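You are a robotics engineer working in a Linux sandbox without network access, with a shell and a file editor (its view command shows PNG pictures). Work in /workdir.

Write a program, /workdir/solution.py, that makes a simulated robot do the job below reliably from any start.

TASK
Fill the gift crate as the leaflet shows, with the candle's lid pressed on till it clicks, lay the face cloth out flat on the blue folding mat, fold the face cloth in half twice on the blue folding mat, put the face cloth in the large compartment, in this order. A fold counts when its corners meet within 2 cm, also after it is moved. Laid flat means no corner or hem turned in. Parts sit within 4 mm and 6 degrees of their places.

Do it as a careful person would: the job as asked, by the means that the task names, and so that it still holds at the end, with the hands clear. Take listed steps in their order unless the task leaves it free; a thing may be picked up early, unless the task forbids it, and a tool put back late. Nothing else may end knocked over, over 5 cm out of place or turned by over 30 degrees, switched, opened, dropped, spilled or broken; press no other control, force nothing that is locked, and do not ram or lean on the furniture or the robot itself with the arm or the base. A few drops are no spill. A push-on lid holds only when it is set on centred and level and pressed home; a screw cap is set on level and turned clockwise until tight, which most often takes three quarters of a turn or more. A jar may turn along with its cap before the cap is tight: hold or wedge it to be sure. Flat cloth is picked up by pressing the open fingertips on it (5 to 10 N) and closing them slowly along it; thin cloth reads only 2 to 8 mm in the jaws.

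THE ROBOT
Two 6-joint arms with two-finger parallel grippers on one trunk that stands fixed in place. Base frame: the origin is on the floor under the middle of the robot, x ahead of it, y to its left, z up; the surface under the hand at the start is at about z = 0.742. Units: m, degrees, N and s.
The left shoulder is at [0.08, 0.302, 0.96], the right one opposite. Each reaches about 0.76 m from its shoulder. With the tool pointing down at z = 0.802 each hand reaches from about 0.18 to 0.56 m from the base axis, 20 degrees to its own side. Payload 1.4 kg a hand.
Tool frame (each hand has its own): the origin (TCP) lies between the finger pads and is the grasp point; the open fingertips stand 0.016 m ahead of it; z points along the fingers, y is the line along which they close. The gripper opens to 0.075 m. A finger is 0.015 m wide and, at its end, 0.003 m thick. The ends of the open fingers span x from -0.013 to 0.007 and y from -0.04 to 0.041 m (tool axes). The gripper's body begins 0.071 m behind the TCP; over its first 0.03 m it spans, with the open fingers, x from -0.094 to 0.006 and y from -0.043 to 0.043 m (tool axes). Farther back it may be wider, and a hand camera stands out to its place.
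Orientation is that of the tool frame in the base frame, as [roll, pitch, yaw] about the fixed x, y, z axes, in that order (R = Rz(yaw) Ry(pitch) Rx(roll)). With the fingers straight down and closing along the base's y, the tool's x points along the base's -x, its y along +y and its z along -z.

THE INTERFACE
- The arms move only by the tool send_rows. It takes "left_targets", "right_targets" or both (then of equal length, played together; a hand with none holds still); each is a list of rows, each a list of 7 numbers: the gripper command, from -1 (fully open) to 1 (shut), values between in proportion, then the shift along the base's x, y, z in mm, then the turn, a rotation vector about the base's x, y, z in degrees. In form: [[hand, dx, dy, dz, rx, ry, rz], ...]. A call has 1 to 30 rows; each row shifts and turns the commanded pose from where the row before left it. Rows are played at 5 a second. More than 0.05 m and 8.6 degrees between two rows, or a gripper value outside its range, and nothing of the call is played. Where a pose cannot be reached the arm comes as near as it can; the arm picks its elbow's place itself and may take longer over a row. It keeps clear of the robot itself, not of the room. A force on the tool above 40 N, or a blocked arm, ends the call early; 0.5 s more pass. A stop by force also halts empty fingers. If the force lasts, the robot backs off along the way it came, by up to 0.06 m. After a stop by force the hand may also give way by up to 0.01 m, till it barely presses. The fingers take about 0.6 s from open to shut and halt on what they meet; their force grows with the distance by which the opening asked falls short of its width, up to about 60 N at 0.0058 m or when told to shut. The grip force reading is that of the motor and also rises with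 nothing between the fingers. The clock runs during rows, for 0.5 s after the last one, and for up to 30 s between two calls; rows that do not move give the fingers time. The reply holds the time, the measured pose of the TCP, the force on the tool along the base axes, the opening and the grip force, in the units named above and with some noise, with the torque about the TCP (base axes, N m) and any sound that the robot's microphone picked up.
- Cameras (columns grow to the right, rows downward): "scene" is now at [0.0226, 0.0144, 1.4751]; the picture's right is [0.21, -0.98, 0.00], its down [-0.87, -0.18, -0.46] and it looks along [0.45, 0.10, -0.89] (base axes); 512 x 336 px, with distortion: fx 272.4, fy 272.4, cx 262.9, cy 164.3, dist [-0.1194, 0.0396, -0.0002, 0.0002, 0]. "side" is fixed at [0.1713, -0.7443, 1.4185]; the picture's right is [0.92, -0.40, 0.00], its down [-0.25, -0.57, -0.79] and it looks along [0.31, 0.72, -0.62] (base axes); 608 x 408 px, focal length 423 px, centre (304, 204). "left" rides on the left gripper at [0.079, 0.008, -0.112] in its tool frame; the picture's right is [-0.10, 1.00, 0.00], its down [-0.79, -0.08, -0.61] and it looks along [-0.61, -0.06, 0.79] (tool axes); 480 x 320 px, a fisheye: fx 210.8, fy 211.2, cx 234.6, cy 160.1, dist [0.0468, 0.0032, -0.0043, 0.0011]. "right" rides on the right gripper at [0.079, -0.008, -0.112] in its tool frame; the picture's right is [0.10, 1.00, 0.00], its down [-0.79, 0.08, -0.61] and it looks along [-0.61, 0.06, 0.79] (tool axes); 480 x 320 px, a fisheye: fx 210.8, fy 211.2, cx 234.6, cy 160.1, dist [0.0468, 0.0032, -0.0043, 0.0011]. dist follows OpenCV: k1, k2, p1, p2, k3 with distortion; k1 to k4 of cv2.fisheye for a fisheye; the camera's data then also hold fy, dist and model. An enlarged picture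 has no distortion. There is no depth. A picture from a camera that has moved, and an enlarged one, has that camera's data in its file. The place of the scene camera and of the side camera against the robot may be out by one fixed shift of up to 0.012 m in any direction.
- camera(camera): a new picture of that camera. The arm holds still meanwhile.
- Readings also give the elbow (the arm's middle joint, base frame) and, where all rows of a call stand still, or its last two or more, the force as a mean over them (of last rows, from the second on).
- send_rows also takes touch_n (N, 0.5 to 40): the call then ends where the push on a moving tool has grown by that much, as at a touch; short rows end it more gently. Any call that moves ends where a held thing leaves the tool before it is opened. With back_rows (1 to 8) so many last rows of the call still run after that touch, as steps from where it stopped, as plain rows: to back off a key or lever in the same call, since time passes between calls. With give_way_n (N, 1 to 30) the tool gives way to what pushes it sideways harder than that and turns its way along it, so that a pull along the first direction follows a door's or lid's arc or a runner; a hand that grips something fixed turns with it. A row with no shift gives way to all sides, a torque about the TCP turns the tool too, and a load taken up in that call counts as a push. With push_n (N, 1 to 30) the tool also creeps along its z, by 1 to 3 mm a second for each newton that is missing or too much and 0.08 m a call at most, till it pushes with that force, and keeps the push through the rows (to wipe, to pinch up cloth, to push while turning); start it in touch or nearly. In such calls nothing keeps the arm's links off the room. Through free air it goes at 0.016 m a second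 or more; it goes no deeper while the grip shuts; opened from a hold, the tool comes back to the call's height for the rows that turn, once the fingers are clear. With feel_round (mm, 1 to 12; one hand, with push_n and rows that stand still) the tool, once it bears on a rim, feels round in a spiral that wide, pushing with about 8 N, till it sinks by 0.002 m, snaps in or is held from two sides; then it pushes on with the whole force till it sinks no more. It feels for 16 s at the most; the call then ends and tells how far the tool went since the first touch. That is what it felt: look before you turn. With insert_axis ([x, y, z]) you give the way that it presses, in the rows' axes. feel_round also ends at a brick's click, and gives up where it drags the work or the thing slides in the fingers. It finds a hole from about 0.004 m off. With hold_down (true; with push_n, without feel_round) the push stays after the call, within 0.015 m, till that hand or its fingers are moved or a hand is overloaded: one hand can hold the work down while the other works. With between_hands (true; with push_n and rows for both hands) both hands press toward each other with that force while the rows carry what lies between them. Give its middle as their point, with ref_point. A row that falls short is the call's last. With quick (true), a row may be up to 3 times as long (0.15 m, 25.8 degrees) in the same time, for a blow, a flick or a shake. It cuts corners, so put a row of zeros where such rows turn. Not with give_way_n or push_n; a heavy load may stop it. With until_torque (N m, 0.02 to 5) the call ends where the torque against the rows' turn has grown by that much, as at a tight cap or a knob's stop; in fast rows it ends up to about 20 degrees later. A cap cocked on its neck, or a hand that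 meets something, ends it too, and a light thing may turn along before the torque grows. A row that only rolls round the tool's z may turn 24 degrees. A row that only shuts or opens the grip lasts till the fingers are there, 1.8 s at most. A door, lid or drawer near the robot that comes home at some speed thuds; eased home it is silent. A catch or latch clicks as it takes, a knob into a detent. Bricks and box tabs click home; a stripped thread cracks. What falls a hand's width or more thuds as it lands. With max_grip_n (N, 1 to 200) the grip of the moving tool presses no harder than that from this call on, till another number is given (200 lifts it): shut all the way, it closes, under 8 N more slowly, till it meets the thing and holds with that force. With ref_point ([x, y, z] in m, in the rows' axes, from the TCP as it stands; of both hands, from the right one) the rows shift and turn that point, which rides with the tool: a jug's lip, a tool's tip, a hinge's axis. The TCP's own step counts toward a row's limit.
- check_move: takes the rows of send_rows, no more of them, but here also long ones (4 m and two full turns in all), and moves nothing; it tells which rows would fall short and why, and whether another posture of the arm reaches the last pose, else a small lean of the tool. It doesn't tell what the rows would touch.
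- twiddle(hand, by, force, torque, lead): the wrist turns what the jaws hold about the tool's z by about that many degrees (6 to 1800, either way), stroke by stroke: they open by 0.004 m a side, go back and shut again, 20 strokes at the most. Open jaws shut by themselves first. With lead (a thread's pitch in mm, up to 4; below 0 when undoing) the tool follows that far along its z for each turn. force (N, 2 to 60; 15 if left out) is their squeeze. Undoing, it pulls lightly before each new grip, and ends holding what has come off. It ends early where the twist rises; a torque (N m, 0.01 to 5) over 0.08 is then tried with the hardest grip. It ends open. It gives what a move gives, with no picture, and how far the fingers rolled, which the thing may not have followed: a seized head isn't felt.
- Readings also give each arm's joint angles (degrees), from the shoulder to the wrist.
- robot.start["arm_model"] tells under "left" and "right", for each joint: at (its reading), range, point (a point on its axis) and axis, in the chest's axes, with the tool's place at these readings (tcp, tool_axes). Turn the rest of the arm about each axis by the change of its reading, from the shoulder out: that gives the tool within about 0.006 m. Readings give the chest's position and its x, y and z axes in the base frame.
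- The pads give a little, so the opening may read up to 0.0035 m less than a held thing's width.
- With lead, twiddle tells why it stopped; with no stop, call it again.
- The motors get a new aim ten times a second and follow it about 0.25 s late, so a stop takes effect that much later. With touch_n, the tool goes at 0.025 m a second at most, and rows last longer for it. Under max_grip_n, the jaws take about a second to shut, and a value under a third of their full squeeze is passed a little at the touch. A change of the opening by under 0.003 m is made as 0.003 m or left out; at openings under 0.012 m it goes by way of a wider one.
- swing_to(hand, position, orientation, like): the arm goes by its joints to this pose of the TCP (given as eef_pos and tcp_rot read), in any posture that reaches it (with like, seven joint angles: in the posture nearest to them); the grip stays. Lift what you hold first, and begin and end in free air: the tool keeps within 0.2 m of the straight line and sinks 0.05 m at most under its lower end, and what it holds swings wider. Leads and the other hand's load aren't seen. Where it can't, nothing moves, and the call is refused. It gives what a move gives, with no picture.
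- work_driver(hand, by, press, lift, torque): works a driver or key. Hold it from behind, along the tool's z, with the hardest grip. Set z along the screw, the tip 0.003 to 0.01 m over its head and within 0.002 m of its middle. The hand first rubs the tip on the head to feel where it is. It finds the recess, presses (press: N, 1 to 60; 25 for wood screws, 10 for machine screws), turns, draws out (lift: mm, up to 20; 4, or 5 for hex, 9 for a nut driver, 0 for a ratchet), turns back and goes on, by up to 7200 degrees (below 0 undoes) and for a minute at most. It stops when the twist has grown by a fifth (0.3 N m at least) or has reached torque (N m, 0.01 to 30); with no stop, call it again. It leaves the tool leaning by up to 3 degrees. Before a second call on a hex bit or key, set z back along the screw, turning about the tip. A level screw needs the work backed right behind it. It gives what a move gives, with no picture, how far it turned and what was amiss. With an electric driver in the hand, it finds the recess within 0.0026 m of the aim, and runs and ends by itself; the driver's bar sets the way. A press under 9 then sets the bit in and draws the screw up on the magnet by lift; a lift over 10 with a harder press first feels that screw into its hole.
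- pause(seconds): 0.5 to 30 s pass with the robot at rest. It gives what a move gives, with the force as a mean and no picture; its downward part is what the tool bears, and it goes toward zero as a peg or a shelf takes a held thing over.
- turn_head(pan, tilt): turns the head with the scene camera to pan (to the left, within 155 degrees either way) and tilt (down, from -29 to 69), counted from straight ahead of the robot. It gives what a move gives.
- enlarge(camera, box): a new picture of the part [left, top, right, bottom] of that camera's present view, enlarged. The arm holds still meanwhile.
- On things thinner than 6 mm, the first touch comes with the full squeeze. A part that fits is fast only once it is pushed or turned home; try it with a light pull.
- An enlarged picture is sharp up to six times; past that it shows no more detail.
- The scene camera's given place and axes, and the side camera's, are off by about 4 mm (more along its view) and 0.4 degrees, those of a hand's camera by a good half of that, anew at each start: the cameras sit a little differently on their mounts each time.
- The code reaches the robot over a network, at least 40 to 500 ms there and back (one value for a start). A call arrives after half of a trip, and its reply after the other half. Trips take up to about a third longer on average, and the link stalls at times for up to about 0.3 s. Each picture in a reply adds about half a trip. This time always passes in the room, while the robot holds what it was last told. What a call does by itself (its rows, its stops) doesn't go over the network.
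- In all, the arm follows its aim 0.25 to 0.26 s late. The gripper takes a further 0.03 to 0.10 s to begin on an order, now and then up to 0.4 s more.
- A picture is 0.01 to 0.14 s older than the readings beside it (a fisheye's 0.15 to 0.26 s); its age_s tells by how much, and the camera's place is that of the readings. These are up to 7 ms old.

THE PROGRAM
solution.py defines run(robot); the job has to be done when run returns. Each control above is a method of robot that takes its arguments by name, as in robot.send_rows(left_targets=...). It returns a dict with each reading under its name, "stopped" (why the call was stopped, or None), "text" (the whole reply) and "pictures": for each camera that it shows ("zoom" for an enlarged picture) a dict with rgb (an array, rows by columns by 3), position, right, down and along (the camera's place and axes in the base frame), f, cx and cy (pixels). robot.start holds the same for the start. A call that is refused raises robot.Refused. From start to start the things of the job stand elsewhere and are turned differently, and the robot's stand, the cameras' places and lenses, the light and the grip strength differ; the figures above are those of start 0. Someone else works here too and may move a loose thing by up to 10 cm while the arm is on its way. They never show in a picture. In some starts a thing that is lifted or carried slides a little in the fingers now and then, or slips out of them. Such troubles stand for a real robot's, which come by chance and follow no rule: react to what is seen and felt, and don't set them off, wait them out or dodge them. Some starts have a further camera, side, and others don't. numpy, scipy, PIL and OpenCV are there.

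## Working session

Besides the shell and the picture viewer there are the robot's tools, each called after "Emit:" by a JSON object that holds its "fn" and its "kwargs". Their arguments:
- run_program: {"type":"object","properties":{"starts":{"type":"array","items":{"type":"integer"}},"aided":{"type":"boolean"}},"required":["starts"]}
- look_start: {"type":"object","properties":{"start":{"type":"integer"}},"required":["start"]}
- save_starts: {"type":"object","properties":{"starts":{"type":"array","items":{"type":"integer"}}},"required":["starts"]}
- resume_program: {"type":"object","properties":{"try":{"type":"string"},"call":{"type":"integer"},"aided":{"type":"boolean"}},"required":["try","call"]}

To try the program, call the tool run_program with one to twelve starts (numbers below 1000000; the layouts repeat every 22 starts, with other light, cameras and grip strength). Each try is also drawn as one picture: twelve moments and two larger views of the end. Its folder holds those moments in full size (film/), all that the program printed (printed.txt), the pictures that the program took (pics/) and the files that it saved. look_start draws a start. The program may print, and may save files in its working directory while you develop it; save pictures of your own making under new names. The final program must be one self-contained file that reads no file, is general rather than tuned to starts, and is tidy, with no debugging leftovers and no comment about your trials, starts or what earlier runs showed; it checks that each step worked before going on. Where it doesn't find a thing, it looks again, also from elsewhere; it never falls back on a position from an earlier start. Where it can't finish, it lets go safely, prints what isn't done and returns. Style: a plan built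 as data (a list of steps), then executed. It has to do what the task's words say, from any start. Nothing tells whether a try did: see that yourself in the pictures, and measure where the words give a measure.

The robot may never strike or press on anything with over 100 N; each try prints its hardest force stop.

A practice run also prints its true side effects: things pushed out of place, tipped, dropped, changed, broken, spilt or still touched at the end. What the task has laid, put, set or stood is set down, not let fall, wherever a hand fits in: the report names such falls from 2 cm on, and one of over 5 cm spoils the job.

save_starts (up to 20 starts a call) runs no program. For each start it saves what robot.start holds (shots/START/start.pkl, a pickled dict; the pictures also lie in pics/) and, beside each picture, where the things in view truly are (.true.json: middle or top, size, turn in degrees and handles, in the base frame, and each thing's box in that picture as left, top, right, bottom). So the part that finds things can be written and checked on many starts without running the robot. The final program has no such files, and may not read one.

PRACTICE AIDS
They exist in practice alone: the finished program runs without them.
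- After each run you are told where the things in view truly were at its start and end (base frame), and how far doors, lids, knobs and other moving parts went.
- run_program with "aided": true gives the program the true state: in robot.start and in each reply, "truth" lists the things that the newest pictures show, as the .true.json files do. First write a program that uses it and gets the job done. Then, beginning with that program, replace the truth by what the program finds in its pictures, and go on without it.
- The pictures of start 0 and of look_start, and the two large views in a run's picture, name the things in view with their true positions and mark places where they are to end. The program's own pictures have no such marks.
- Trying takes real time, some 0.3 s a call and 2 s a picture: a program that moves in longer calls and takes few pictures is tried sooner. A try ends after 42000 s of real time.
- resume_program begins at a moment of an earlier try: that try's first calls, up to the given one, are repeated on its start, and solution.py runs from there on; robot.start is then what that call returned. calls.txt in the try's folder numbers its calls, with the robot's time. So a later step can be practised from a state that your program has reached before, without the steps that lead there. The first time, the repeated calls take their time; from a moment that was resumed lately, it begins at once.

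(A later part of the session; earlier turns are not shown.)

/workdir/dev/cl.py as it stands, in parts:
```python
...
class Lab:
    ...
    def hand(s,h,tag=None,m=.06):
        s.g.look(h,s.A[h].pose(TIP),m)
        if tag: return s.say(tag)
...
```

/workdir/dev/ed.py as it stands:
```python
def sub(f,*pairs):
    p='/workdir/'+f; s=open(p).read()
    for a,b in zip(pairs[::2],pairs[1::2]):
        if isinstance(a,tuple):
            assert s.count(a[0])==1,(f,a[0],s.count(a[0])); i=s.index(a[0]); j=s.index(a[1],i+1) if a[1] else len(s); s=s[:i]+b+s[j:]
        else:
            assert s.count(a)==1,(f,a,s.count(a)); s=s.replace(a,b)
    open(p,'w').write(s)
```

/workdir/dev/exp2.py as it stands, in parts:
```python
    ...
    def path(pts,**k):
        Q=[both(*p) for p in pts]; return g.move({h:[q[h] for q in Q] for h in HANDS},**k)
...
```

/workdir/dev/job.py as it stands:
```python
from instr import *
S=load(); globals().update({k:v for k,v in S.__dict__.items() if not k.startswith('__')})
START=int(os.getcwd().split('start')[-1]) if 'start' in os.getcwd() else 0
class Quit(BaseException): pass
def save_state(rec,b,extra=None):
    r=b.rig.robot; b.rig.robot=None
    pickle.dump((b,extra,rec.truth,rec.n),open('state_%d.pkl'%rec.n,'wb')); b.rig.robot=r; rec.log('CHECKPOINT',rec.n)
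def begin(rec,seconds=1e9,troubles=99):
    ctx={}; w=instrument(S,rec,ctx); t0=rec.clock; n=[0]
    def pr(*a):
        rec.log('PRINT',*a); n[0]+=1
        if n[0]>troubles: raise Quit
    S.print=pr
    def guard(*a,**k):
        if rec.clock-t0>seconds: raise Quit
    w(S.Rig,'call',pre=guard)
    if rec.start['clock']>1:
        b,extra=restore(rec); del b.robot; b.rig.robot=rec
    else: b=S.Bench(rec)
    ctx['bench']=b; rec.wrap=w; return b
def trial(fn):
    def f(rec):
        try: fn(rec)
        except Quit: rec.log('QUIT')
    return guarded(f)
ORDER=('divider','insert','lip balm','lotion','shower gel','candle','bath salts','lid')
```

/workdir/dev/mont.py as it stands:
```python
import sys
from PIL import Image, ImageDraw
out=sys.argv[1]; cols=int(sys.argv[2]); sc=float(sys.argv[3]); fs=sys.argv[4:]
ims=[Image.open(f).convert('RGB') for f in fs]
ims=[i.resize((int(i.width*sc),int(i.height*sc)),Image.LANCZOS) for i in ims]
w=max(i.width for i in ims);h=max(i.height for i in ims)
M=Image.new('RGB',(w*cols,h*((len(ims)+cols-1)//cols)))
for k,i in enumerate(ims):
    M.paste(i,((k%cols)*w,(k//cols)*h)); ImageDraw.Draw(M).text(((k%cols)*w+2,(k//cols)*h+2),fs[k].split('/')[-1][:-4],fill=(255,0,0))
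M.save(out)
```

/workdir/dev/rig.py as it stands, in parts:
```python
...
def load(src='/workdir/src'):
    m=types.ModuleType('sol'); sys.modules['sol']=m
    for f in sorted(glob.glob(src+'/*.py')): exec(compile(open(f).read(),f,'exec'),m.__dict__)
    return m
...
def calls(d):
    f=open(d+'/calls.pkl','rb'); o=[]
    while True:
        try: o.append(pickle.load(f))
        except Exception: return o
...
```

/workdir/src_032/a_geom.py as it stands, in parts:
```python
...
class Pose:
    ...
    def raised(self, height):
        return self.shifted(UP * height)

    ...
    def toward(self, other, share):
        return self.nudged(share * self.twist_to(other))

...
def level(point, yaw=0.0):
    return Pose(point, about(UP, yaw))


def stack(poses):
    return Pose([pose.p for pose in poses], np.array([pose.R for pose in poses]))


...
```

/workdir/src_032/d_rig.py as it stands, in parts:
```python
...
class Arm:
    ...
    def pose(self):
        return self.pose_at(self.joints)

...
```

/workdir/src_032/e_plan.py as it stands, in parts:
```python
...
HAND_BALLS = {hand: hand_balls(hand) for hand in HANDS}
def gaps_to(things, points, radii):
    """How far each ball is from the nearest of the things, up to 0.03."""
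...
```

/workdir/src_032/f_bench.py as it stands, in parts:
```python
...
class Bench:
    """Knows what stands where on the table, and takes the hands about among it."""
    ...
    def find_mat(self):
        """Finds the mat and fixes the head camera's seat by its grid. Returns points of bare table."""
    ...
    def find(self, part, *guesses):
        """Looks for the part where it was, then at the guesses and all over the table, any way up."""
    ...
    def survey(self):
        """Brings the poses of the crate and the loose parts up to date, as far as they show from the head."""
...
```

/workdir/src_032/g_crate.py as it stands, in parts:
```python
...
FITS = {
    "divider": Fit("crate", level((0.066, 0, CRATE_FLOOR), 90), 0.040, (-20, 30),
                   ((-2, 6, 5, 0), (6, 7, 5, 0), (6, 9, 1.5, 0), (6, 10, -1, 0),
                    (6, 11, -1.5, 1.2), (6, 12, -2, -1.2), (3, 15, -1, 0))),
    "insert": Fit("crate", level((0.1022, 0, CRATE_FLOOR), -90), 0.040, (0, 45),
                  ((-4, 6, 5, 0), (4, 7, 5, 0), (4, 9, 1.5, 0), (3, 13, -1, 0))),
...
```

View /workdir/runs/032_start1014/film.png

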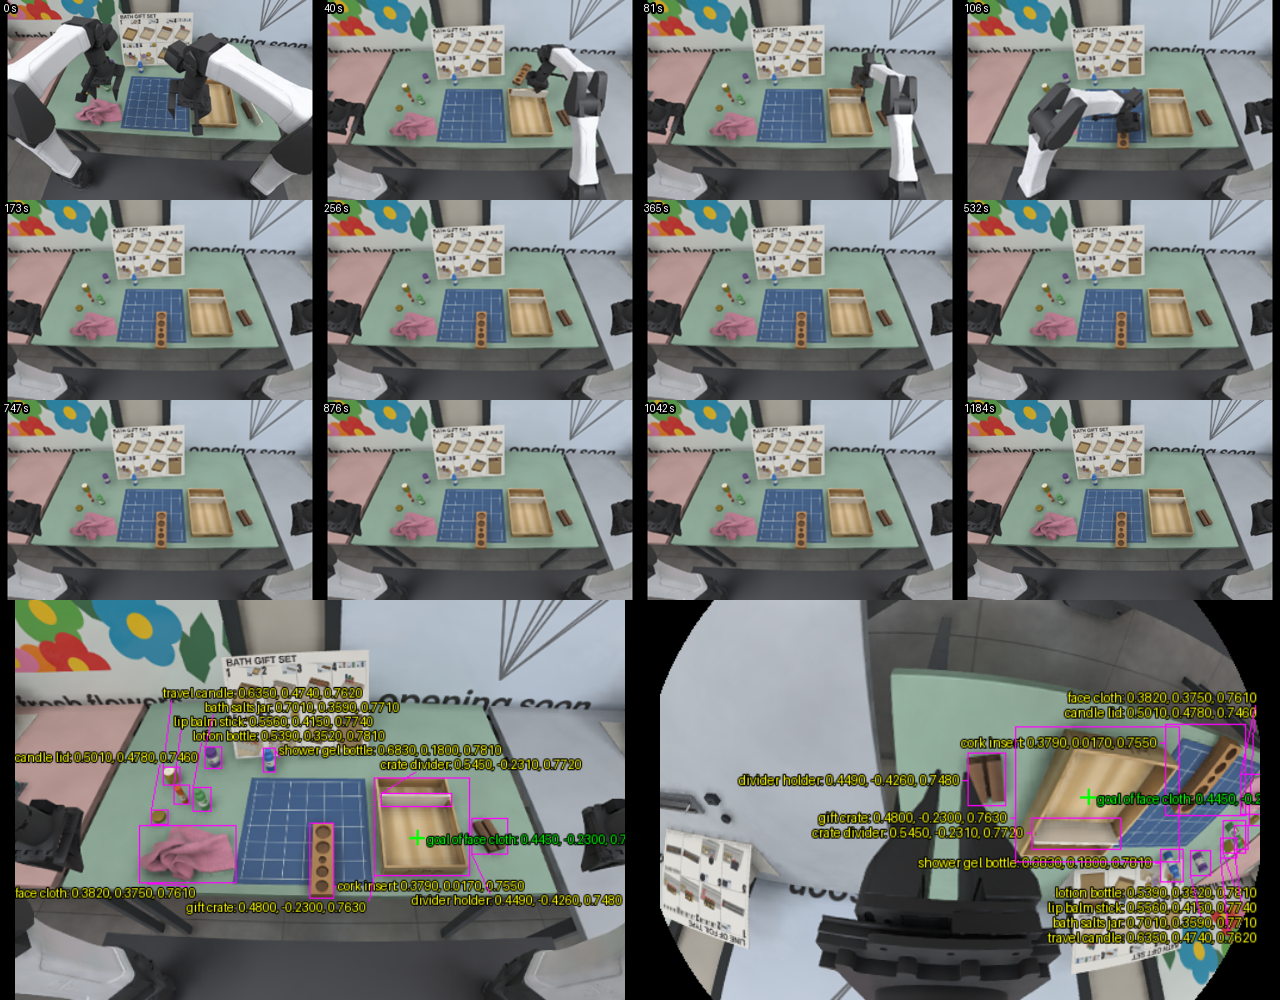

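```bash
cd /workdir; sed -n '/^def make_parts/,$p' src/c_parts.py; cat runs/032_start1014/pics/102_zoom.json; ls runs/032_start1014/pics | grep png | head -24 | tr '\n' ' '; sed -n '/^class View/,/def project/p' src/b_view.py
```

```text
def make_parts():
    bottle = [cylinder(14, (0, 60)), cylinder(9.3, (68, 82))]
    shoulder = [cylinder(13.9, (50, 64)), cylinder(11.5, (60, 69))]
    candle = [cylinder(19, (0, 36))]
    walls = [solid for s in (-1, 1) for solid in (
        box((s * 131, s * 137), 102, (0, 46)), box(137, (s * 96, s * 102), (0, 46)),
        box((58.5, 62.5), (s * 91, s * 97), (0, 46)), box((69.5, 73.5), (s * 91, s * 97), (0, 46)))]
    return {part.name: part for part in (
        Part("crate", "wood", walls + [box(137, 102, (0, 6))], [box(137, 102, (0, 46))], [box(131, 96, (6, 46))]),
        Part("divider", "white", [box(95, 3, (0, 52))]),
        Part("insert", "cork", [box(94.5, 26, (0, 26))],
             rims=[cylinder(radius, (12, 26), x) for x, radius in HOLES.values()],
             holes=[cylinder(radius, (12, 60), x) for x, radius in HOLES.values()]),
        Part("shower gel", "blue", bottle + shoulder, bottle, rings(14, 21.5, 45.7)),
        Part("lotion", "green", bottle + shoulder, bottle, rings(14, 21.5, 45.7)),
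        Part("lip balm", "orange", [cylinder(9, (0, 68))], rims=rings(9, 19.3, 41.5, 49.5)),
        Part("bath salts", "purple", [cylinder(17, (0, 62))], rims=rings(17, 20.1, 42, 49.8)),
        Part("candle", "gold", candle + [cylinder(17.6, (30, 44))], candle, [cylinder(16.4, (40, 44))]),
        Part("lid", "gold", [cylinder(19.6, (0, 12.7))]))}


# ---------------------------------------------------------------- finding parts in pictures

@dataclass
class Sighting:
    """A fitted pose, the share of the part's visible edge points that bear it out, and how many there are."""
    pose: Pose
    quality: float
    points: int


def best_of(sightings):
    """The sighting that has the most evidence for it."""
    return max(filter(None, sightings), key=lambda sighting: (sighting.quality - 0.45) * sighting.points, default=None)


def doubt(across, height, lean, yaw):
    """Covariance of a shift in millimetres and a turn in degrees about a part's middle, in the room's axes."""
    return np.diag(np.r_[np.array([across, across, height]) / 1000, np.radians([lean, lean, yaw])] ** 2 + 1e-12)


def displaced(part, pose, twist):
    middle, turn = pose(part.middle), rotation(twist[3:])
    return Pose(turn @ (pose.p - middle) + middle + twist[:3], turn @ pose.R)


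def edge_profiles(view, part, guess, twist, others, spread):
    """Searches across each visible edge of the part.

    Gives how a twist moves the edges, in pixels, and for every offset searched the way to the nearest edge seen.
    """
    pose = displaced(part, guess, twist)
    points, along = part.edges(pose, view.pose.p, others, twist[:3] * bool(part.seated_in))
    pixels = view.project(points)
    keep = view.contains(pixels, 4) & ~view.lookup(view.fingers, pixels)
    points, along, pixels = points[keep], along[keep], pixels[keep]
    if len(points) < 20:
        return None, None
    tangent = unit(view.project(points + 1e-4 * along) - pixels)
    normal = tangent[:, ::-1] * (1, -1)
    per_shift = np.stack([dot(view.project(points + 1e-5 * e) - pixels, normal) / 1e-5 for e in np.eye(3)], 1)
    slope = np.c_[per_shift, np.cross(points - pose(part.middle), per_shift)]
    reach = int(min(3 * norm(slope @ spread).max(), 90)) + 5
    offsets = np.arange(-reach - 1, reach + 2)
    grid = (pixels[:, None] + offsets[:, None] * normal[:, None]).astype(np.float32)
    right, down = (cv2.remap(image, grid[..., 0], grid[..., 1], cv2.INTER_LINEAR) for image in view.gradients)
    strength, sideways = (norm(right * d[:, :1, None] + down * d[:, 1:, None]) for d in (normal, tangent))
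    before, here, after = strength[:, :-2], strength[:, 1:-1], strength[:, 2:]
    peak = ((here > before) & (here >= after) & (here > view.grain) & (here > 2 * sideways[:, 1:-1])
            & (here > 0.45 * ndimage.maximum_filter1d(here, 9)))
    places = offsets[1:-1] + (after - before) / (2 * np.maximum(2 * here - before - after, 1e-9))
    below = np.maximum.accumulate(np.where(peak, places, -1e3), 1) - offsets[1:-1]
    above = np.minimum.accumulate(np.where(peak, places, 1e3)[:, ::-1], 1)[:, ::-1] - offsets[1:-1]
    return slope, np.where(np.abs(below) < np.abs(above), below, above)


def best_twist(slope, gaps, spread):
    """Random search, coarse to fine, for the twist that brings most edges onto edges in the picture."""
    random = np.random.default_rng(0)
    rows = thin_out(np.arange(len(gaps)), 140)
    moves, reach, misses = (slope @ spread)[rows], gaps.shape[1] // 2, np.abs(gaps)
    best = np.zeros((1, 6))
    for size in (1.2, 0.5, 0.25, 0.12, 0.06):
        tries = np.r_[best, best[random.integers(len(best), size=900)] + size * random.normal(size=(900, 6))]
        at = np.clip(np.rint(tries @ moves.T).astype(int) + reach, 0, 2 * reach)
        tolerance = max(1.5, size * reach / 7)
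        cost = np.minimum(misses[rows, at] / tolerance, 1).mean(1) + 0.004 * dot(tries, tries)
        best = tries[np.argsort(cost)[:15]]
    return spread @ best[0]


def track(view, part, guess, uncertainty, others=()):
    """Fits the part's edges to the picture, starting from a guess with that covariance."""
    spread, twist = np.linalg.cholesky(uncertainty), np.zeros(6)
    others = [other for other in others if other is not part and other.pose is not None]
    for share, tolerance in ((1, 0), (0.3, 0), (0, 3.0), (0, 2.0), (0, 1.5), (0, 1.5)):
        slope, gaps = edge_profiles(view, part, guess, twist, others, spread * share)
        if slope is None:
            return Sighting(guess, 0.0, len(part.hull))
        if share:
            twist = twist + best_twist(slope, gaps, spread * share)
            continue
        gap = gaps[:, gaps.shape[1] // 2]
        blur = np.maximum(1, 0.00025 * norm(slope[:, :3]))
        weighted = slope.T * np.maximum(1 - (gap / (1.5 * tolerance * blur)) ** 2, 0) ** 2 / (1.5 * blur) ** 2
        prior = np.linalg.inv(uncertainty)
        twist = twist + np.linalg.solve(weighted @ slope + prior, weighted @ gap - prior @ twist)
    return Sighting(displaced(part, guess, twist), (np.abs(gap) < 1.3 * blur).sum() / (len(gap) + 10), len(gap))


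# colours that may be mistaken for one another
LOOKALIKES = {"cork": ("wood",), "orange": ("wood", "cork"), "gold": ("wood", "cork", "gold"), "white": ("wood", "white")}


def silhouette(view, points):
    mask = np.zeros(view.rgb.shape[:2], np.uint8)
    return cv2.fillConvexPoly(mask, cv2.convexHull(np.rint(view.project(points)).astype(np.int32)), 1) > 0


def resting_poses(part, fallen):
    """The ways in which the part may stand or lie on the table, with its middle over the origin."""
    if fallen:
        return [part.resting(UP * TABLE_Z, about(UP, yaw) @ about(EX, 90)) for yaw in range(0, 360, 12 if part.round else 8)]
    yaws = {"crate": range(-30, 31, 5), "divider": range(-90, 90, 6), "insert": range(-90, 90, 9)}
    return [level(UP * (TABLE_Z + HOLDER_FLOOR * (part.name == "divider")), yaw) for yaw in yaws.get(part.name, [0])]


def half_turns(part, pose, upright):
    """The pose, and the other poses that give the part about the same outline."""
    axes = {"crate": [], "divider": [], "lid": [], "insert": [UP, EX, EY]}.get(part.name, [EY])
    poses = [pose] + [displaced(part, pose, np.r_[0, 0, 0, np.pi * pose.R @ axis]) for axis in axes]
    return [pose for pose in poses if pose.lean < 45 or not upright]


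def rough_poses(view, part, others, fallen):
    """Poses at which the part's outline fits a patch of its colour, best first."""
    mask = view.mask(part.colour) & ~view.mask("table")
    for other in others:
        if other is not part and other.pose is not None and other.colour in LOOKALIKES.get(part.colour, ()):
            mask &= ~silhouette(view, other.pose(other.hull))
    count, labels, stats, centres = cv2.connectedComponentsWithStats(grow(mask, 5).astype(np.uint8))
    found = []
    for blob in 1 + np.argsort(-stats[1:, 4])[:12]:
        for rest in resting_poses(part, fallen):
            middle = rest(part.middle)
            spot = view.on_plane(centres[blob], middle[2])
            outline = view.project(rest(part.hull) + spot - middle) - centres[blob]
            outline = cv2.convexHull(np.rint(outline).astype(np.int32))
            area, size = cv2.contourArea(outline), np.abs(outline).max() + 6
            if norm(spot[:2]) > 1.05 or area < 12 or stats[blob, 4] < 0.15 * area:
                break
            inside = cv2.fillConvexPoly(np.zeros((2 * size + 1,) * 2, np.uint8), outline + size, 1) > 0
            ring = grow(inside, 11) & ~inside
            kernel = (inside / inside.sum() - ring / ring.sum()).astype(np.float32)
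            left, top, width, height = stats[blob, :4]
            window = np.pad(mask, size)[top:top + height + 2 * size, left:left + width + 2 * size]
            _, score, _, at = cv2.minMaxLoc(cv2.matchTemplate(window.astype(np.float32), kernel, cv2.TM_CCORR))
            if score > 0.2:
                found.append((score, rest.shifted(view.on_plane(np.add(at, (left, top)), middle[2]) - middle)))
    poses = []
    for _, pose in sorted(found, key=lambda item: -item[0]):
        if all(norm(pose(part.middle) - other(part.middle)) > 0.02 or abs(wrap(pose.angle_to(other), 180)) > 20 for other in poses):
            poses.append(pose)
    return poses[:3]


def spot(view, part, others, upright):
    """The best sighting of the part anywhere in the picture, upright or any way up; or None."""
    poses = rough_poses(view, part, others, False) + ([] if upright else rough_poses(view, part, others, True))
    sightings = [track(view, part, pose, doubt(6, 1, 0, 5 * part.shows_yaw(pose)), others)
                 for rough in poses for pose in half_turns(part, rough, upright)]
    sightings = [sighting for sighting in sightings if view.contains(view.project(sighting.pose(part.hull))).mean() > 0.85]
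    for twin in (other for other in others if other.colour == part.colour and other is not part):
        sightings = [sighting for sighting in sightings if np.median(twin.distance(sighting.pose(part.hull))) > 0.015]
    return best_of(sightings)
{"position": [0.0348, 0.0001, 1.4861], "right": [0.0007, -1.0, 0.0], "down": [-0.8094, -0.0006, -0.5872], "along": [0.5872, 0.0004, -0.8094], "f": 1741.5, "cx": -193.4, "cy": 191.1, "age_s": 0.113}000_left.png 000_right.png 000_scene.png 000_side.png 003_scene.png 004_zoom.png 006_left.png 007_right.png 010_left.png 011_right.png 013_left.png 014_right.png 017_left.png 018_right.png 020_left.png 021_right.png 024_zoom.png 025_zoom.png 026_zoom.png 029_right.png 034_right.png 035_zoom.png 037_right.png 038_zoom.png class View:
    """A picture with its lens and the pose of its camera (x right, y down, z ahead)."""

    def __init__(self, picture, gains=1.0):
        self.rgb = picture["rgb"].astype(np.float32) / 255
        self.size = np.array(self.rgb.shape[1::-1])
        self.focal = np.array([picture["f"], picture.get("fy", picture["f"])])
        self.centre = np.array([picture["cx"], picture["cy"]]) - 0.5
        self.lens, self.dist = picture.get("model"), picture.get("dist")
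        self.reported = Pose(picture["position"],
                             orthonormal(np.c_[picture["right"], picture["down"], picture["along"]]))
        self.pose = self.reported
        self.tint(gains)

    def tint(self, gains):
        self.rgb = self.rgb * np.float32(gains)
        self.smooth = cv2.GaussianBlur(self.rgb, (0, 0), 0.9)
        self.hsv = cv2.cvtColor(self.smooth, cv2.COLOR_RGB2HSV)
        self.gradients = [cv2.Sobel(self.smooth, -1, dx, 1 - dx, scale=1 / 8) for dx in (1, 0)]
        self.grain = max(0.008, 3 * np.median(norm(self.gradients[0][::4, ::4])))
        dark = (self.hsv[..., 2] < 0.27) & (self.hsv[..., 1] * self.hsv[..., 2] < 0.05)
        self.fingers = grow(shrink(dark, 5), 11)

    def _stretch(self, r):
        k, s = self.dist, r * r
        if self.lens == "fisheye":
            return 1 + s * (k[0] + s * (k[1] + s * (k[2] + s * k[3])))
        return 1 + s * (k[0] + s * k[1]) if self.lens == "radial" else np.ones_like(r)

    def image_of(self, local):
        """Pixels of points given in the camera's axes."""
        across = norm(local[..., :2])[..., None] + 1e-12
        ahead = local[..., 2:]
        r = np.arctan2(across, ahead) if self.lens == "fisheye" else across / np.maximum(ahead, 1e-3)
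        return local[..., :2] / across * r * self._stretch(r) * self.focal + self.centre

    def project(self, points):
```

```bash
cd /workdir; cat > dev/pics.py <<'E'
"""a Bench rebuilt from the pictures of a run without calls.pkl"""
from job import *
import json
def pic(d,n):
    f=glob.glob('/workdir/runs/%s/pics/%03d_*.png'%(d,n))[0] if isinstance(n,int) else '/workdir/runs/%s/pics/%s.png'%(d,n)
    return {**json.load(open(f[:-3]+'json')),'rgb':cv2.imread(f)[...,::-1].copy()}
class Stub:
    Refused=RuntimeError
    def __init__(s,d): s.d=d; s.q=[3,4]; s.start=pickle.load(open('/workdir/shots/%d/start.pkl'%(int(d.split('start')[1])%22),'rb'))
    def __getattr__(s,name):
        def f(**k):
            if name in('camera','enlarge'): p=pic(s.d,s.q.pop(0)); return {'pictures':{'zoom':p,k['camera']:p}}
            return {'stopped':None,'text':''}
        return f
def bench_of(d):
    r=Stub(d); b=Bench(r); b.find_mat(); return b,r
E
cd dev; cat > t.py <<'E'
from pics import *
b,r=bench_of('032_start1014'); b.travel=lambda *a:None
r.q=[24,25,26]; b.survey(); P=b.parts; P['divider'].pose=P['crate'].pose@FITS['divider'].place
ins=P['insert']; ins.pose=level(b.mat((.379-.48,.017-.065,0)),0)
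tr=S.track
def t(v,p,g,*a):
    s=tr(v,p,g,*a); print(p.name,'q %.2f n %d'%(s.quality,s.points),s.pose(p.middle).round(4),'yaw %.0f lean %.0f'%(s.pose.yaw,s.pose.lean)) if s.quality>.45 else 0; return s
S.track=t
r.q=list(range(102,108)); b.find(ins); print(ins.pose.p,ins.pose.yaw,ins.pose.lean,r.q)
E
python3 t.py; cd ..; P=runs/032_start1014/pics; python3 dev/mont.py view/a.png 3 0.8 $P/090_right.png $P/102_zoom.png $P/106_zoom.png
```

```text
insert q 0.49 n 412 [0.4151 0.0131 0.7534] yaw -1 lean 0
insert q 0.49 n 436 [0.4239 0.013  0.7532] yaw 179 lean 0
insert q 0.69 n 248 [0.4155 0.0131 0.7533] yaw -1 lean 180
insert q 0.69 n 248 [0.4155 0.0131 0.7533] yaw 179 lean 180
insert q 0.53 n 290 [0.411  0.0003 0.7659] yaw -1 lean 90
insert q 0.53 n 290 [0.4115 0.0003 0.7659] yaw 179 lean 90
insert q 0.48 n 339 [ 0.4317 -0.0001  0.766 ] yaw -1 lean 90
insert q 0.65 n 296 [0.4149 0.0132 0.7538] yaw -1 lean 180
insert q 0.65 n 296 [0.4149 0.0132 0.7538] yaw 179 lean 180
insert q 0.47 n 460 [0.4147 0.0132 0.7538] yaw -1 lean 0
insert q 0.50 n 298 [0.4155 0.0129 0.7531] yaw -1 lean 0
insert q 0.49 n 322 [0.4243 0.0129 0.7529] yaw 179 lean 0
insert q 0.70 n 174 [0.4157 0.013  0.7531] yaw -1 lean 180
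insert q 0.70 n 174 [0.4157 0.013  0.7531] yaw 179 lean 180
insert q 0.51 n 303 [0.4137 0.0002 0.7658] yaw -1 lean 90
insert q 0.50 n 304 [0.4141 0.0002 0.7659] yaw 179 lean 90
insert q 0.48 n 335 [0.4126 0.0003 0.7656] yaw -1 lean 90
insert q 0.48 n 336 [0.4126 0.0003 0.7656] yaw 179 lean 90
[0.4149 0.0132 0.7668] -0.5983341695310134 180.0 []
```

View /workdir/view/a.png

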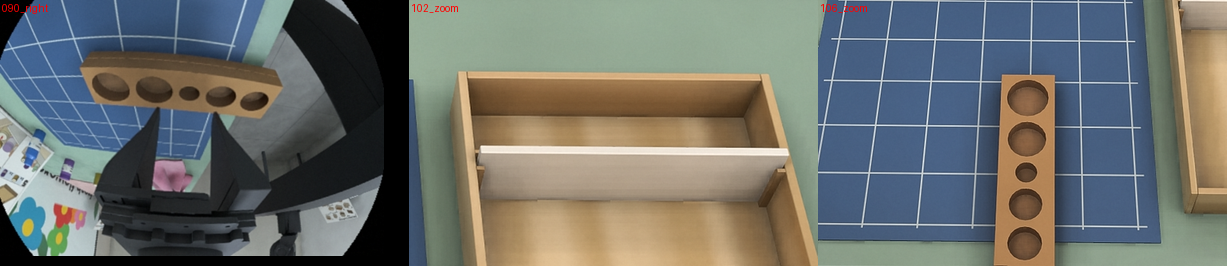

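```bash
cd /workdir; cat dev/mockc.py; cat dev/mock.py | head -60; cat src/h_outline.py
```

```text
"""reach check of the cloth strokes for all layouts"""
from mock import *
def poly(S,P):
    o=S.Outline.__new__(S.Outline); P=np.array([S.at_height(p,.744) for p in P])
    o.points=np.concatenate([np.linspace(a,b,int(S.norm(b-a)*1000),endpoint=False) for a,b in zip(P,np.roll(P,-1,0))]); o.free=np.ones(len(o.points),bool); o.corners=o.find_corners(); o.middle=o.points.mean(0); return o
def desc(S,s):
    def att(T):
        y=T.R[:,1]*np.sign(s.poses[0].R[:,1]@-s.nip.inward); return '%d/%d/%d'%(S.bearing(y),np.degrees(np.arcsin(y[2])),np.degrees(np.arctan2(-T.R[2,0],-T.R[2,2])))
    return '%s %.1f %s>%s'%(s.arm.hand[0],s.cost,att(s.poses[0]),att(s.poses[-1])) if s.cost<np.inf else s.arm.hand[0]+' NO@%d'%(len(s.poses+s.after)-1)
def dryc(i,shift):
    S=load(); T=layout(i); m=Mock(S,i,0); b=S.Bench(m)
    for a in b.arms.values(): a.errors[9]=shift/1000; a.errors[3]=np.radians(shift/4.4)
    b.mat=mat=S.level(T['blue folding mat']['top']); b.parts['crate'].pose=S.level(mat([-.04*(i==13),-.295,-.002]))
    k=S.Packer(b)
    for n in('divider','insert','lip balm','lotion','shower gel','candle','bath salts','lid'): b.parts[n].pose=k.goal(b.parts[n])
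    b.fixtures['leaflet'].pose=S.level(b.mat([.26,0,0]))@S.Pose(R=S.about(S.EY,15))
    f=S.Folder(b); c=np.array(T['face cloth']['own_corners']); c[:,2]=.744; e=S.bearing(c[3]-c[2]); t=time.process_time()
    f.outline=types.SimpleNamespace(middle=np.array(T['face cloth']['centre']),openness=.3,corners=[S.Corner(c[2],S.direction(e+178),0),S.Corner(c[3],S.direction(e-40),0)])
    out=[f.by_two_corners(),f.by_one_corner(S.Nip)]
    r=lambda x0,x1,y0,y1:poly(S,mat([(x0,y0,0),(x1,y0,0),(x1,y1,0),(x0,y1,0)]))
    e=.15*max(0,mat.p[0]-.44); f.outline=r(-.135-e,.141-e,-.138,.138); f.outline.openness=.8; out+=[f.by_two_corners(),f.first_fold()]
    d=out[-1][0].drag[0]-e; print(round(d,3),end=' '); f.outline=r(-.14+d,d,-.139,.139); out.append(f.second_fold())
    f.outline=r(-.14+d,d,0,.139); out.append(f.stowing())
    if os.environ.get('ST'): out=out[-3:]
    if os.environ.get('REC'):
        out=out[-1:]; S.Outline.top=lambda o:o
        def lay(o,z): o.points[:,2]=z; o.corners=o.find_corners(); f.outline=o
        lay(r(-.144,-.005,-.139,.139),.75); out.append(f.by_top_corners(.05))
        lay(r(-.144,-.005,0,.139),.758); out+=[f.by_top_half(),f.by_one_corner(S.Ridge)]
        lay(r(-.105-.04*(i==13),.035-.04*(i==13),-.365,-.225),.761); out.append(f.by_one_corner(S.Ridge))
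        print([(s.nip.edge-mat.p).round(2)[:2].tolist()+[round(float(s.poses[3].p[1]),2)] for o in out[-2:] for s in o])
        y=mat.p[1]/2-.126; f.outline=poly(S,[np.array(p)+(mat.p[0]-.38,0,0) for p in((.33,y,0),(.40,y+.26,0),(.33,y+.385,0),(.26,y+.26,0))]); out.append(f.by_diagonal())
        y=mat.p[1]+.05; lay(poly(S,[np.array(p)+(mat.p[0]-.38,0,0) for p in((.29,y-.195,0),(.485,y,0),(.29,y+.195,0))]),.75); out.append(f.by_tip())
    print(i,mat.p[:2],' | '.join(', '.join(desc(S,s) for s in o or[])+(' g%d'%(1000*S.hand_gap(o)) if len(o)==2 and S.feasible(o) else '') for o in out),'%.0fs'%(time.process_time()-t))
if __name__=='__main__':
    for i in map(int,sys.argv[2:]) if sys.argv[2:] else range(22): dryc(i,float(sys.argv[1]))
"""kinematic dry run with perfect perception"""
import sys; sys.path.insert(0,'/workdir/dev')
from instr import *
import json
from scipy.spatial.transform import Rotation as Rot
def layout(i):
    T={}
    for f in glob.glob(f'/workdir/shots/{i}/pics/*.true.json'):
        for t in json.load(open(f))['things']: T[t['name']]=t
    return T
class Mock:
    Refused=RuntimeError
    def __init__(s,S,i,verbose):
        s.S=S; s.start=pickle.load(open(f'/workdir/shots/{i}/start.pkl','rb')); s.n=0; s.clock=0; s.truth={}; s.v=verbose; s.i=i
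        s.P={h:S.read_pose(s.start,h) for h in S.HANDS}; s.o={h:.075 for h in S.HANDS}; s.stop={h:0 for h in S.HANDS}; s.worst=1
    def log(s,*a):
        t=' '.join(str(x) for x in a)
        if s.v or any(k in t for k in('SLIDE','PRINT','HIT')): print(s.i,'[%d %.0f]'%(s.n,s.clock),t)
    def reply(s):
        r=dict(stopped=None,text=s.__dict__.pop('snd',''),pictures={})
        for h,P in s.P.items(): r.update({h+'_eef_pos':P.p,h+'_tcp_rot':Rot.from_matrix(P.R).as_euler('xyz',True),h+'_opening':s.o[h],h+'_wrist_force':[0,0,0],h+'_joint angles':0})
        return r
    def send_rows(s,**k):
        S=s.S; s.n+=1
        for h in S.HANDS:
            for r in k.get(h+'_targets',[]):
                assert S.norm(np.array(r[1:4]))<=50 and S.norm(np.array(r[4:]))<=8.6,r
                s.P[h]=S.Pose(s.P[h].p+np.array(r[1:4])/1000,S.rotation(np.radians(r[4:]))@s.P[h].R); s.o[h]=max((1-r[0])*.0375,s.stop[h])
                a=s.b.arms[h]; T=a.pose_at(a.chain.inverse(s.P[h])[0])
                for t in s.b.things(a.load):
                    f,b=S.hand_clearance(a,S.stack([T]),s.o[h],[t]); l=S.gaps_to([t],(T@a.held)(a.load.hull),0).min() if a.load and t.name!=S.FITS[a.load.name].host and t.name not in('holder','candle') else 1
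                    if min(f[0]+.007*(s.o[h]<.001),b[0],l)<-.0025: s.log('HIT',h,t.name,f,b,l)
        s.clock+=.5+.2*max(len(k.get(h+'_targets',[])) for h in S.HANDS)
        if 'push_n' in k: s.snd='heard: snap'
        if 'feel_round' in k: s.P['right']=s.P['right'].raised(-.008)
        return s.reply()
    def swing_to(s,**k): return s.reply()
    pause=swing_to
def dry(i,verbose=False,shift=0):
    S=load(); T=layout(i); m=Mock(S,i,verbose); b=m.b=S.Bench(m); os.chdir('/tmp')
    for a in b.arms.values(): a.errors[9]=shift/1000; a.errors[3]=np.radians(shift/4.4)
    S.GEAR_PLAY[:]=0
    for a in b.arms.values(): a.friction*=0
    S.track=lambda v,p,g,u,o=():S.Sighting(g,1.,100)
    S.Rig.look=lambda *a,**k:types.SimpleNamespace(pose=S.Pose())
    w=instrument(S,m,{}); b.mat=S.level(T['blue folding mat']['top'])
    w(S.Packer,'pick',pre=lambda self,p,c:m.stop.__setitem__(c.arm.hand,c.hold.width))
    w(S.Packer,'let_go',post=lambda r,self,a:m.stop.__setitem__(a.hand,0))
    for n,p in b.parts.items(): t=T[NAMES[n]]; p.pose=S.level(S.at_height(t['centre'],t['foot_top_z'][0]),t['yaw']+90*(n=='crate'))
    b.fixtures['holder'].pose=b.parts['divider'].pose.at_height(.74); b.fixtures['heap'].pose=S.level(S.at_height(T['face cloth']['centre'],.74))
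    b.fixtures['leaflet'].pose=S.level(b.mat([.29+.08*(i==19),0,0]))@S.Pose(R=S.about(S.EY,15))
    b.rig.move(S.PARKED); k=S.Packer(b); t=time.process_time()
    try:
        for n in('divider','insert','lip balm','lotion','shower gel','candle','bath salts','lid'): k.pack(n)
    except S.Failed as e: print('FAILED',e)
    print(i,'clock %.0f cpu %.1f'%(m.clock,time.process_time()-t))
if __name__=='__main__':
    if len(sys.argv)>2: dry(int(sys.argv[2]),True,float(sys.argv[1]))
    else:
        for i in eval(os.environ.get('L','range(22)')): dry(i,False,float(sys.argv[1]))


# ---------------------------------------------------------------- seeing the cloth

CLOTH_SIDE = 0.276
CLOTH_THICKNESS = 0.004
ENDS = {"far": 1.0, "near": -1.0}


@dataclass
class Corner:
    """A corner of the cloth's outline, the way it points, and its flaw: under 1 where it is sharp and square."""
    point: np.ndarray
    outward: np.ndarray
    flaw: float


class Outline:
    """The outline of the cloth, or of a piece of it, in one picture: a point every millimetre, counter-clockwise from above."""

    def __init__(self, view, z, piece=None):
        mask = largest_blob(cv2.GaussianBlur(np.float32(view.mask("cloth") if piece is None else piece), (0, 0), 1) > 0.5)
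        if mask.sum() < 300:
            raise Failed("the face cloth is not to be seen")
        contour = max(cv2.findContours(np.uint8(mask), cv2.RETR_EXTERNAL, cv2.CHAIN_APPROX_NONE)[0], key=len)[:, 0]
        points = view.on_plane(ndimage.gaussian_filter1d(np.float64(contour), 1, 0, mode="wrap"), z)
        way = np.cumsum(norm(points - np.roll(points, 1, 0)))
        self.points = np.stack([np.interp(np.arange(0, way[-1], 0.001), way, x, period=way[-1]) for x in points.T], 1)
        self.openness = cv2.contourArea(np.float32(self.points[:, :2])) / CLOTH_SIDE ** 2
        self.middle = self.points.mean(0)
        self.normals = np.cross(unit(self.ahead(3) - self.ahead(-3)), UP)
        beside = view.project(self.points + 0.005 * self.normals)
        self.free = view.lookup(~view.fingers, beside)
        self.corners = self.find_corners()
        self.view = view

    def top(self):
        """The outline of the top layer: the largest piece of the cloth that no edge crosses."""
        view = self.view
        cloth, shade = view.mask("cloth"), np.log(view.rgb.mean(2) + 0.01)
        millimetre = 0.001 * view.focal[0] / norm(self.middle - view.pose.p)
        across, down = (cv2.GaussianBlur(shade, (0, 0), x * millimetre, sigmaY=y * millimetre) for x, y in ((1, 4), (4, 1)))
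        slope, size = millimetre * np.hypot(np.gradient(across, axis=1), np.gradient(down, axis=0)), int(5 * millimetre) | 1
        piece = grow(largest_blob(shrink(cloth & (slope < max(0.016, 3 * np.median(slope[cloth]))), size)), 2 * size - 1)
        return Outline(view, MAT_Z + CLOTH_THICKNESS / max(0.25, self.openness), piece)

    def ahead(self, millimetres):
        return np.roll(self.points, -millimetres, 0)

    def turning(self, near, far):
        """The angle by which the outline turns between its stretches so far before and behind each point."""
        before, after = self.ahead(-near) - self.ahead(-far), self.ahead(far) - self.ahead(near)
        return wrap(bearing(after.T) - bearing(before.T))

    def find_corners(self):
        tight, wide = self.turning(0, 6), self.turning(5, 20)
        hidden = ndimage.uniform_filter1d(np.float64(~self.free), 41, mode="wrap")
        flaws = np.maximum(68 - tight, 0) / 15 + ((wide - 88) / 25) ** 2 + ((self.turning(20, 45) - 95) / 65) ** 2 + 5 * hidden
        outward = unit(unit(self.ahead(-5) - self.ahead(-25)) + unit(self.ahead(5) - self.ahead(25)))
        peaks = (tight == ndimage.maximum_filter1d(tight, 25, mode="wrap")) & (wide > 35)
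        return [Corner(self.points[i], outward[i], flaws[i]) for i in np.flatnonzero(peaks)]

    def quad(self):
        """The four outermost corners of a cloth that lies about square to the robot, by end and side."""
        tips = {(end, hand): np.argmax(self.points @ (x, y, 0)) for end, x in ENDS.items() for hand, y in SIDE.items()}
        flaws, quad = np.abs(self.turning(5, 20) - 90) / 10, {}
        for (end, hand), i in tips.items():
            sides = [unit(self.points[i] - self.points[j]) for key, j in tips.items() if (key[0] == end) != (key[1] == hand)]
            quad[end, hand] = Corner(self.points[i], unit(sum(sides)), flaws[i])
        return quad

    def measures(self, depth, width, tolerance):
        """Whether the outline is a rectangle of these shares of the cloth's side."""
        far_left, far_right, near_left, near_right = (corner.point for corner in self.quad().values())
        sides = norm(np.array([far_left - near_left, far_right - near_right, far_left - far_right, near_left - near_right]))
        return (np.abs(sides - CLOTH_SIDE * np.repeat((depth, width), 2)).max() < tolerance
                and abs(self.openness - depth * width) < 0.06)

    def fold_error(self, layers):
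        """How far apart the corners of a fold are, by where the top layer's lie and how far they are from its crease."""
        whole, top = ({key: corner.point for key, corner in outline.quad().items()} for outline in (self, self.top()))
        hems = [(("near", hand), ("far", hand)) for hand in HANDS] if layers == 2 else [(("near", "left"), ("near", "right"))]
        errors = [norm((top[key] - whole[key])[:2]) - 0.001 * layers for key in top]
        for free, creased in hems:
            hem = top[free] - top[creased]
            along = 0.8 * (2 * norm(hem) + 0.005 * layers - CLOTH_SIDE)
            errors.append(np.hypot(along, (top[free] - whole[free]) @ np.cross(unit(hem), UP)))
        return max(errors)

    def outermost(self, way):
        """The tip of the outline that lies farthest that way."""
        return Corner(self.points[np.argmax(self.points @ way)], way, 0)

    def longest_way(self):
        """The direction, toward the left, in which the outline is longest, and that length."""
        return max(((way, np.ptp(self.points @ way)) for way in map(direction, range(0, 180, 5))), key=lambda pair: pair[1])

    def nearest(self, point):
        return self.points[np.argmin(norm(self.points - point))]

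    def stretch(self, point, inward, depth):
        """The numbers of the outline's points round this one that lie no deeper inward than so much."""
        offsets = self.points - self.nearest(point)
        return np.flatnonzero(self.free & (norm(offsets) < 0.075) & (offsets @ inward < depth))[::3]

    def shift_in(self, view, stretch, reach, drag=0.0):
        """How far off a stretch of the outline, dragged so far, shows in another picture; None if it isn't within reach."""
        steps = np.arange(-reach, reach + 1e-6, 0.001)
        shifts = np.array([(x, y, 0) for x in steps for y in steps])
        evidence = (2.0 * view.mask("cloth") - 1) * ~view.fingers
        votes = np.concatenate([np.sign(depth) * view.lookup(evidence, view.project(
            shifts[:, None] + (self.points + drag - depth * self.normals)[stretch])) for depth in (-0.005, -0.0015, 0.0015, 0.005)], 1)
        scores = votes.sum(1) / (np.abs(votes).sum(1) + 0.3 * votes.shape[1]) - 4 * norm(shifts)
        return shifts[scores.argmax()] if scores.max() > 0.3 else None
```

```bash
cd /workdir; python3 - <<'E'
import sys; sys.path.insert(0,'dev')
from ed import sub
sub('dev/mockc.py','''    print(i,mat.p[:2],' | \'''','''    def gap(s):
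        if s.cost==np.inf: return ''
        P=[s.poses[0].raised(.07)]+s.poses+s.after+[s.after[-1].raised(.035)]; P=S.stack([a.toward(c,u) for a,c in zip(P,P[1:]) for u in np.linspace(0,1,15)])
        c,rad,op=S.HAND_BALLS[s.arm.hand]; g=S.gaps_to([p for p in b.parts.values()],P(c+.03*op),rad)[:,c[:,2]<-.025].min(1)
        return ' [%d@%.1f]'%(1000*g.min(),g.argmin()/15-1) if g.min()<.012 else ''
    if os.environ.get('GAP'): print(i,mat.p[:2],' | '.join(', '.join('%s %.1f'%(s.arm.hand[0],s.cost)+gap(s) for s in o or[]) for o in out),'%.0fs'%(time.process_time()-t)); return
    print(i,mat.p[:2],' | \'''')
E
cd dev; (GAP=1 python3 mockc.py -20 0 1 3 5 11 13 > /tmp/a.txt &  GAP=1 python3 mockc.py 20 0 1 3 5 11 13 > /tmp/b.txt; wait); cat /tmp/a.txt /tmp/b.txt; GAP=1 python3 mockc.py 0 0 3 11
```

```text
0.048 0 [0.38  0.065] l 1.6 | l 1.5 | l 1.1, r 1.0 [7@8.1] | l 1.8, r 1.6 [-14@0.6] | l 0.6 [10@-0.1] | r 0.5 11s
-0.006 1 [ 0.48  -0.085] l 0.8, r 1.2 | l 2.0 | l 1.0, r 1.8 [2@8.9] | l 1.3, r 4.6 [1@-0.1] | r 1.8 [10@-0.1] | r 0.5 7s
0.0 3 [0.43  0.115] l 0.3 | l 1.8 | l 1.4, r 1.4 [2@8.9] | l 2.3, r 3.5 [1@-0.1] | l 0.5 [10@-0.1] | r 0.5 13s
0.048 5 [ 0.38  -0.085] l 0.5, r 1.1 | l 1.8 | l 0.7, r 1.5 | l 1.2, r 2.0 | r 1.8 [10@-0.1] | r 0.6 10s
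0.048 11 [0.38  0.115] l 0.6 | l 1.9 | l 1.7, r 1.1 [7@8.1] | l 2.2, r 1.8 [-21@0.3] | l 0.5 [10@-0.1] | r 0.5 11s
-0.014 13 [ 0.53  -0.085] l 1.0, r 1.0 | l 2.3 | l 1.4, r 1.9 [3@8.9] | l 1.8, r 7.7 [2@-0.1] | r 1.8 [10@-0.1] | r 0.6 6s
0.088 0 [0.38  0.065] l 3.4 | l 1.3 | l 2.5, r 2.6 [2@-0.1] | l 1.8, r 1.3 [0@0.5] | l 0.6 [10@-0.1] | r 0.5 12s
-0.006 1 [ 0.48  -0.085] l 0.6, r 0.9 | l 1.7 | l 2.8, r 1.4 [8@8.9] | l 1.2, r 2.3 [6@-0.1] | r 1.7 [10@-0.1] | r 0.5 10s
0.038 3 [0.43  0.115] l 0.7, r 1.3 | l 1.7 | l 1.2, r 1.0 [7@8.1] | l 2.2, r 1.7 [4@-0.1] | l 0.5 [10@-0.1] | r 0.5 12s
0.088 5 [ 0.38  -0.085] l 0.4, r 2.8 | l 1.6 | l 0.8, r 3.2 [-2@0.0] | l 1.2, r 2.0 [7@0.2] | r 1.7 [10@-0.1] | r 0.5 10s
0.088 11 [0.38  0.115] l 0.8, r 1.2 | l 1.8 | l 3.9, r 2.5 [5@-0.1] | l 2.2, r 1.3 [-10@0.4] | l 0.5 [10@-0.1] | r 0.5 11s
-0.014 13 [ 0.53  -0.085] l 0.7, r 0.8 | l 1.9 | l 3.0, r 1.6 [2@8.9] | l 1.4, r 2.8 [0@-0.1] | r 1.7 [10@-0.1] | r 0.5 8s
0.068 0 [0.38  0.065] l 2.0 | l 1.4 | l 1.2, r 1.0 [8@-0.1] | l 1.8, r 1.4 [-12@0.5] | l 0.6 [10@-0.1] | r 0.4 10s
0.018 3 [0.43  0.115] l 0.4 | l 1.7 | l 1.3, r 1.2 [8@8.9] | l 2.1, r 1.6 [0@-0.1] | l 0.5 [10@-0.1] | r 0.5 10s
0.068 11 [0.38  0.115] l 0.8, r 1.3 | l 1.8 | l 1.9, r 1.0 [8@-0.1] | l 2.2, r 1.4 [-12@0.5] | l 0.5 [10@-0.1] | r 0.5 11s
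```

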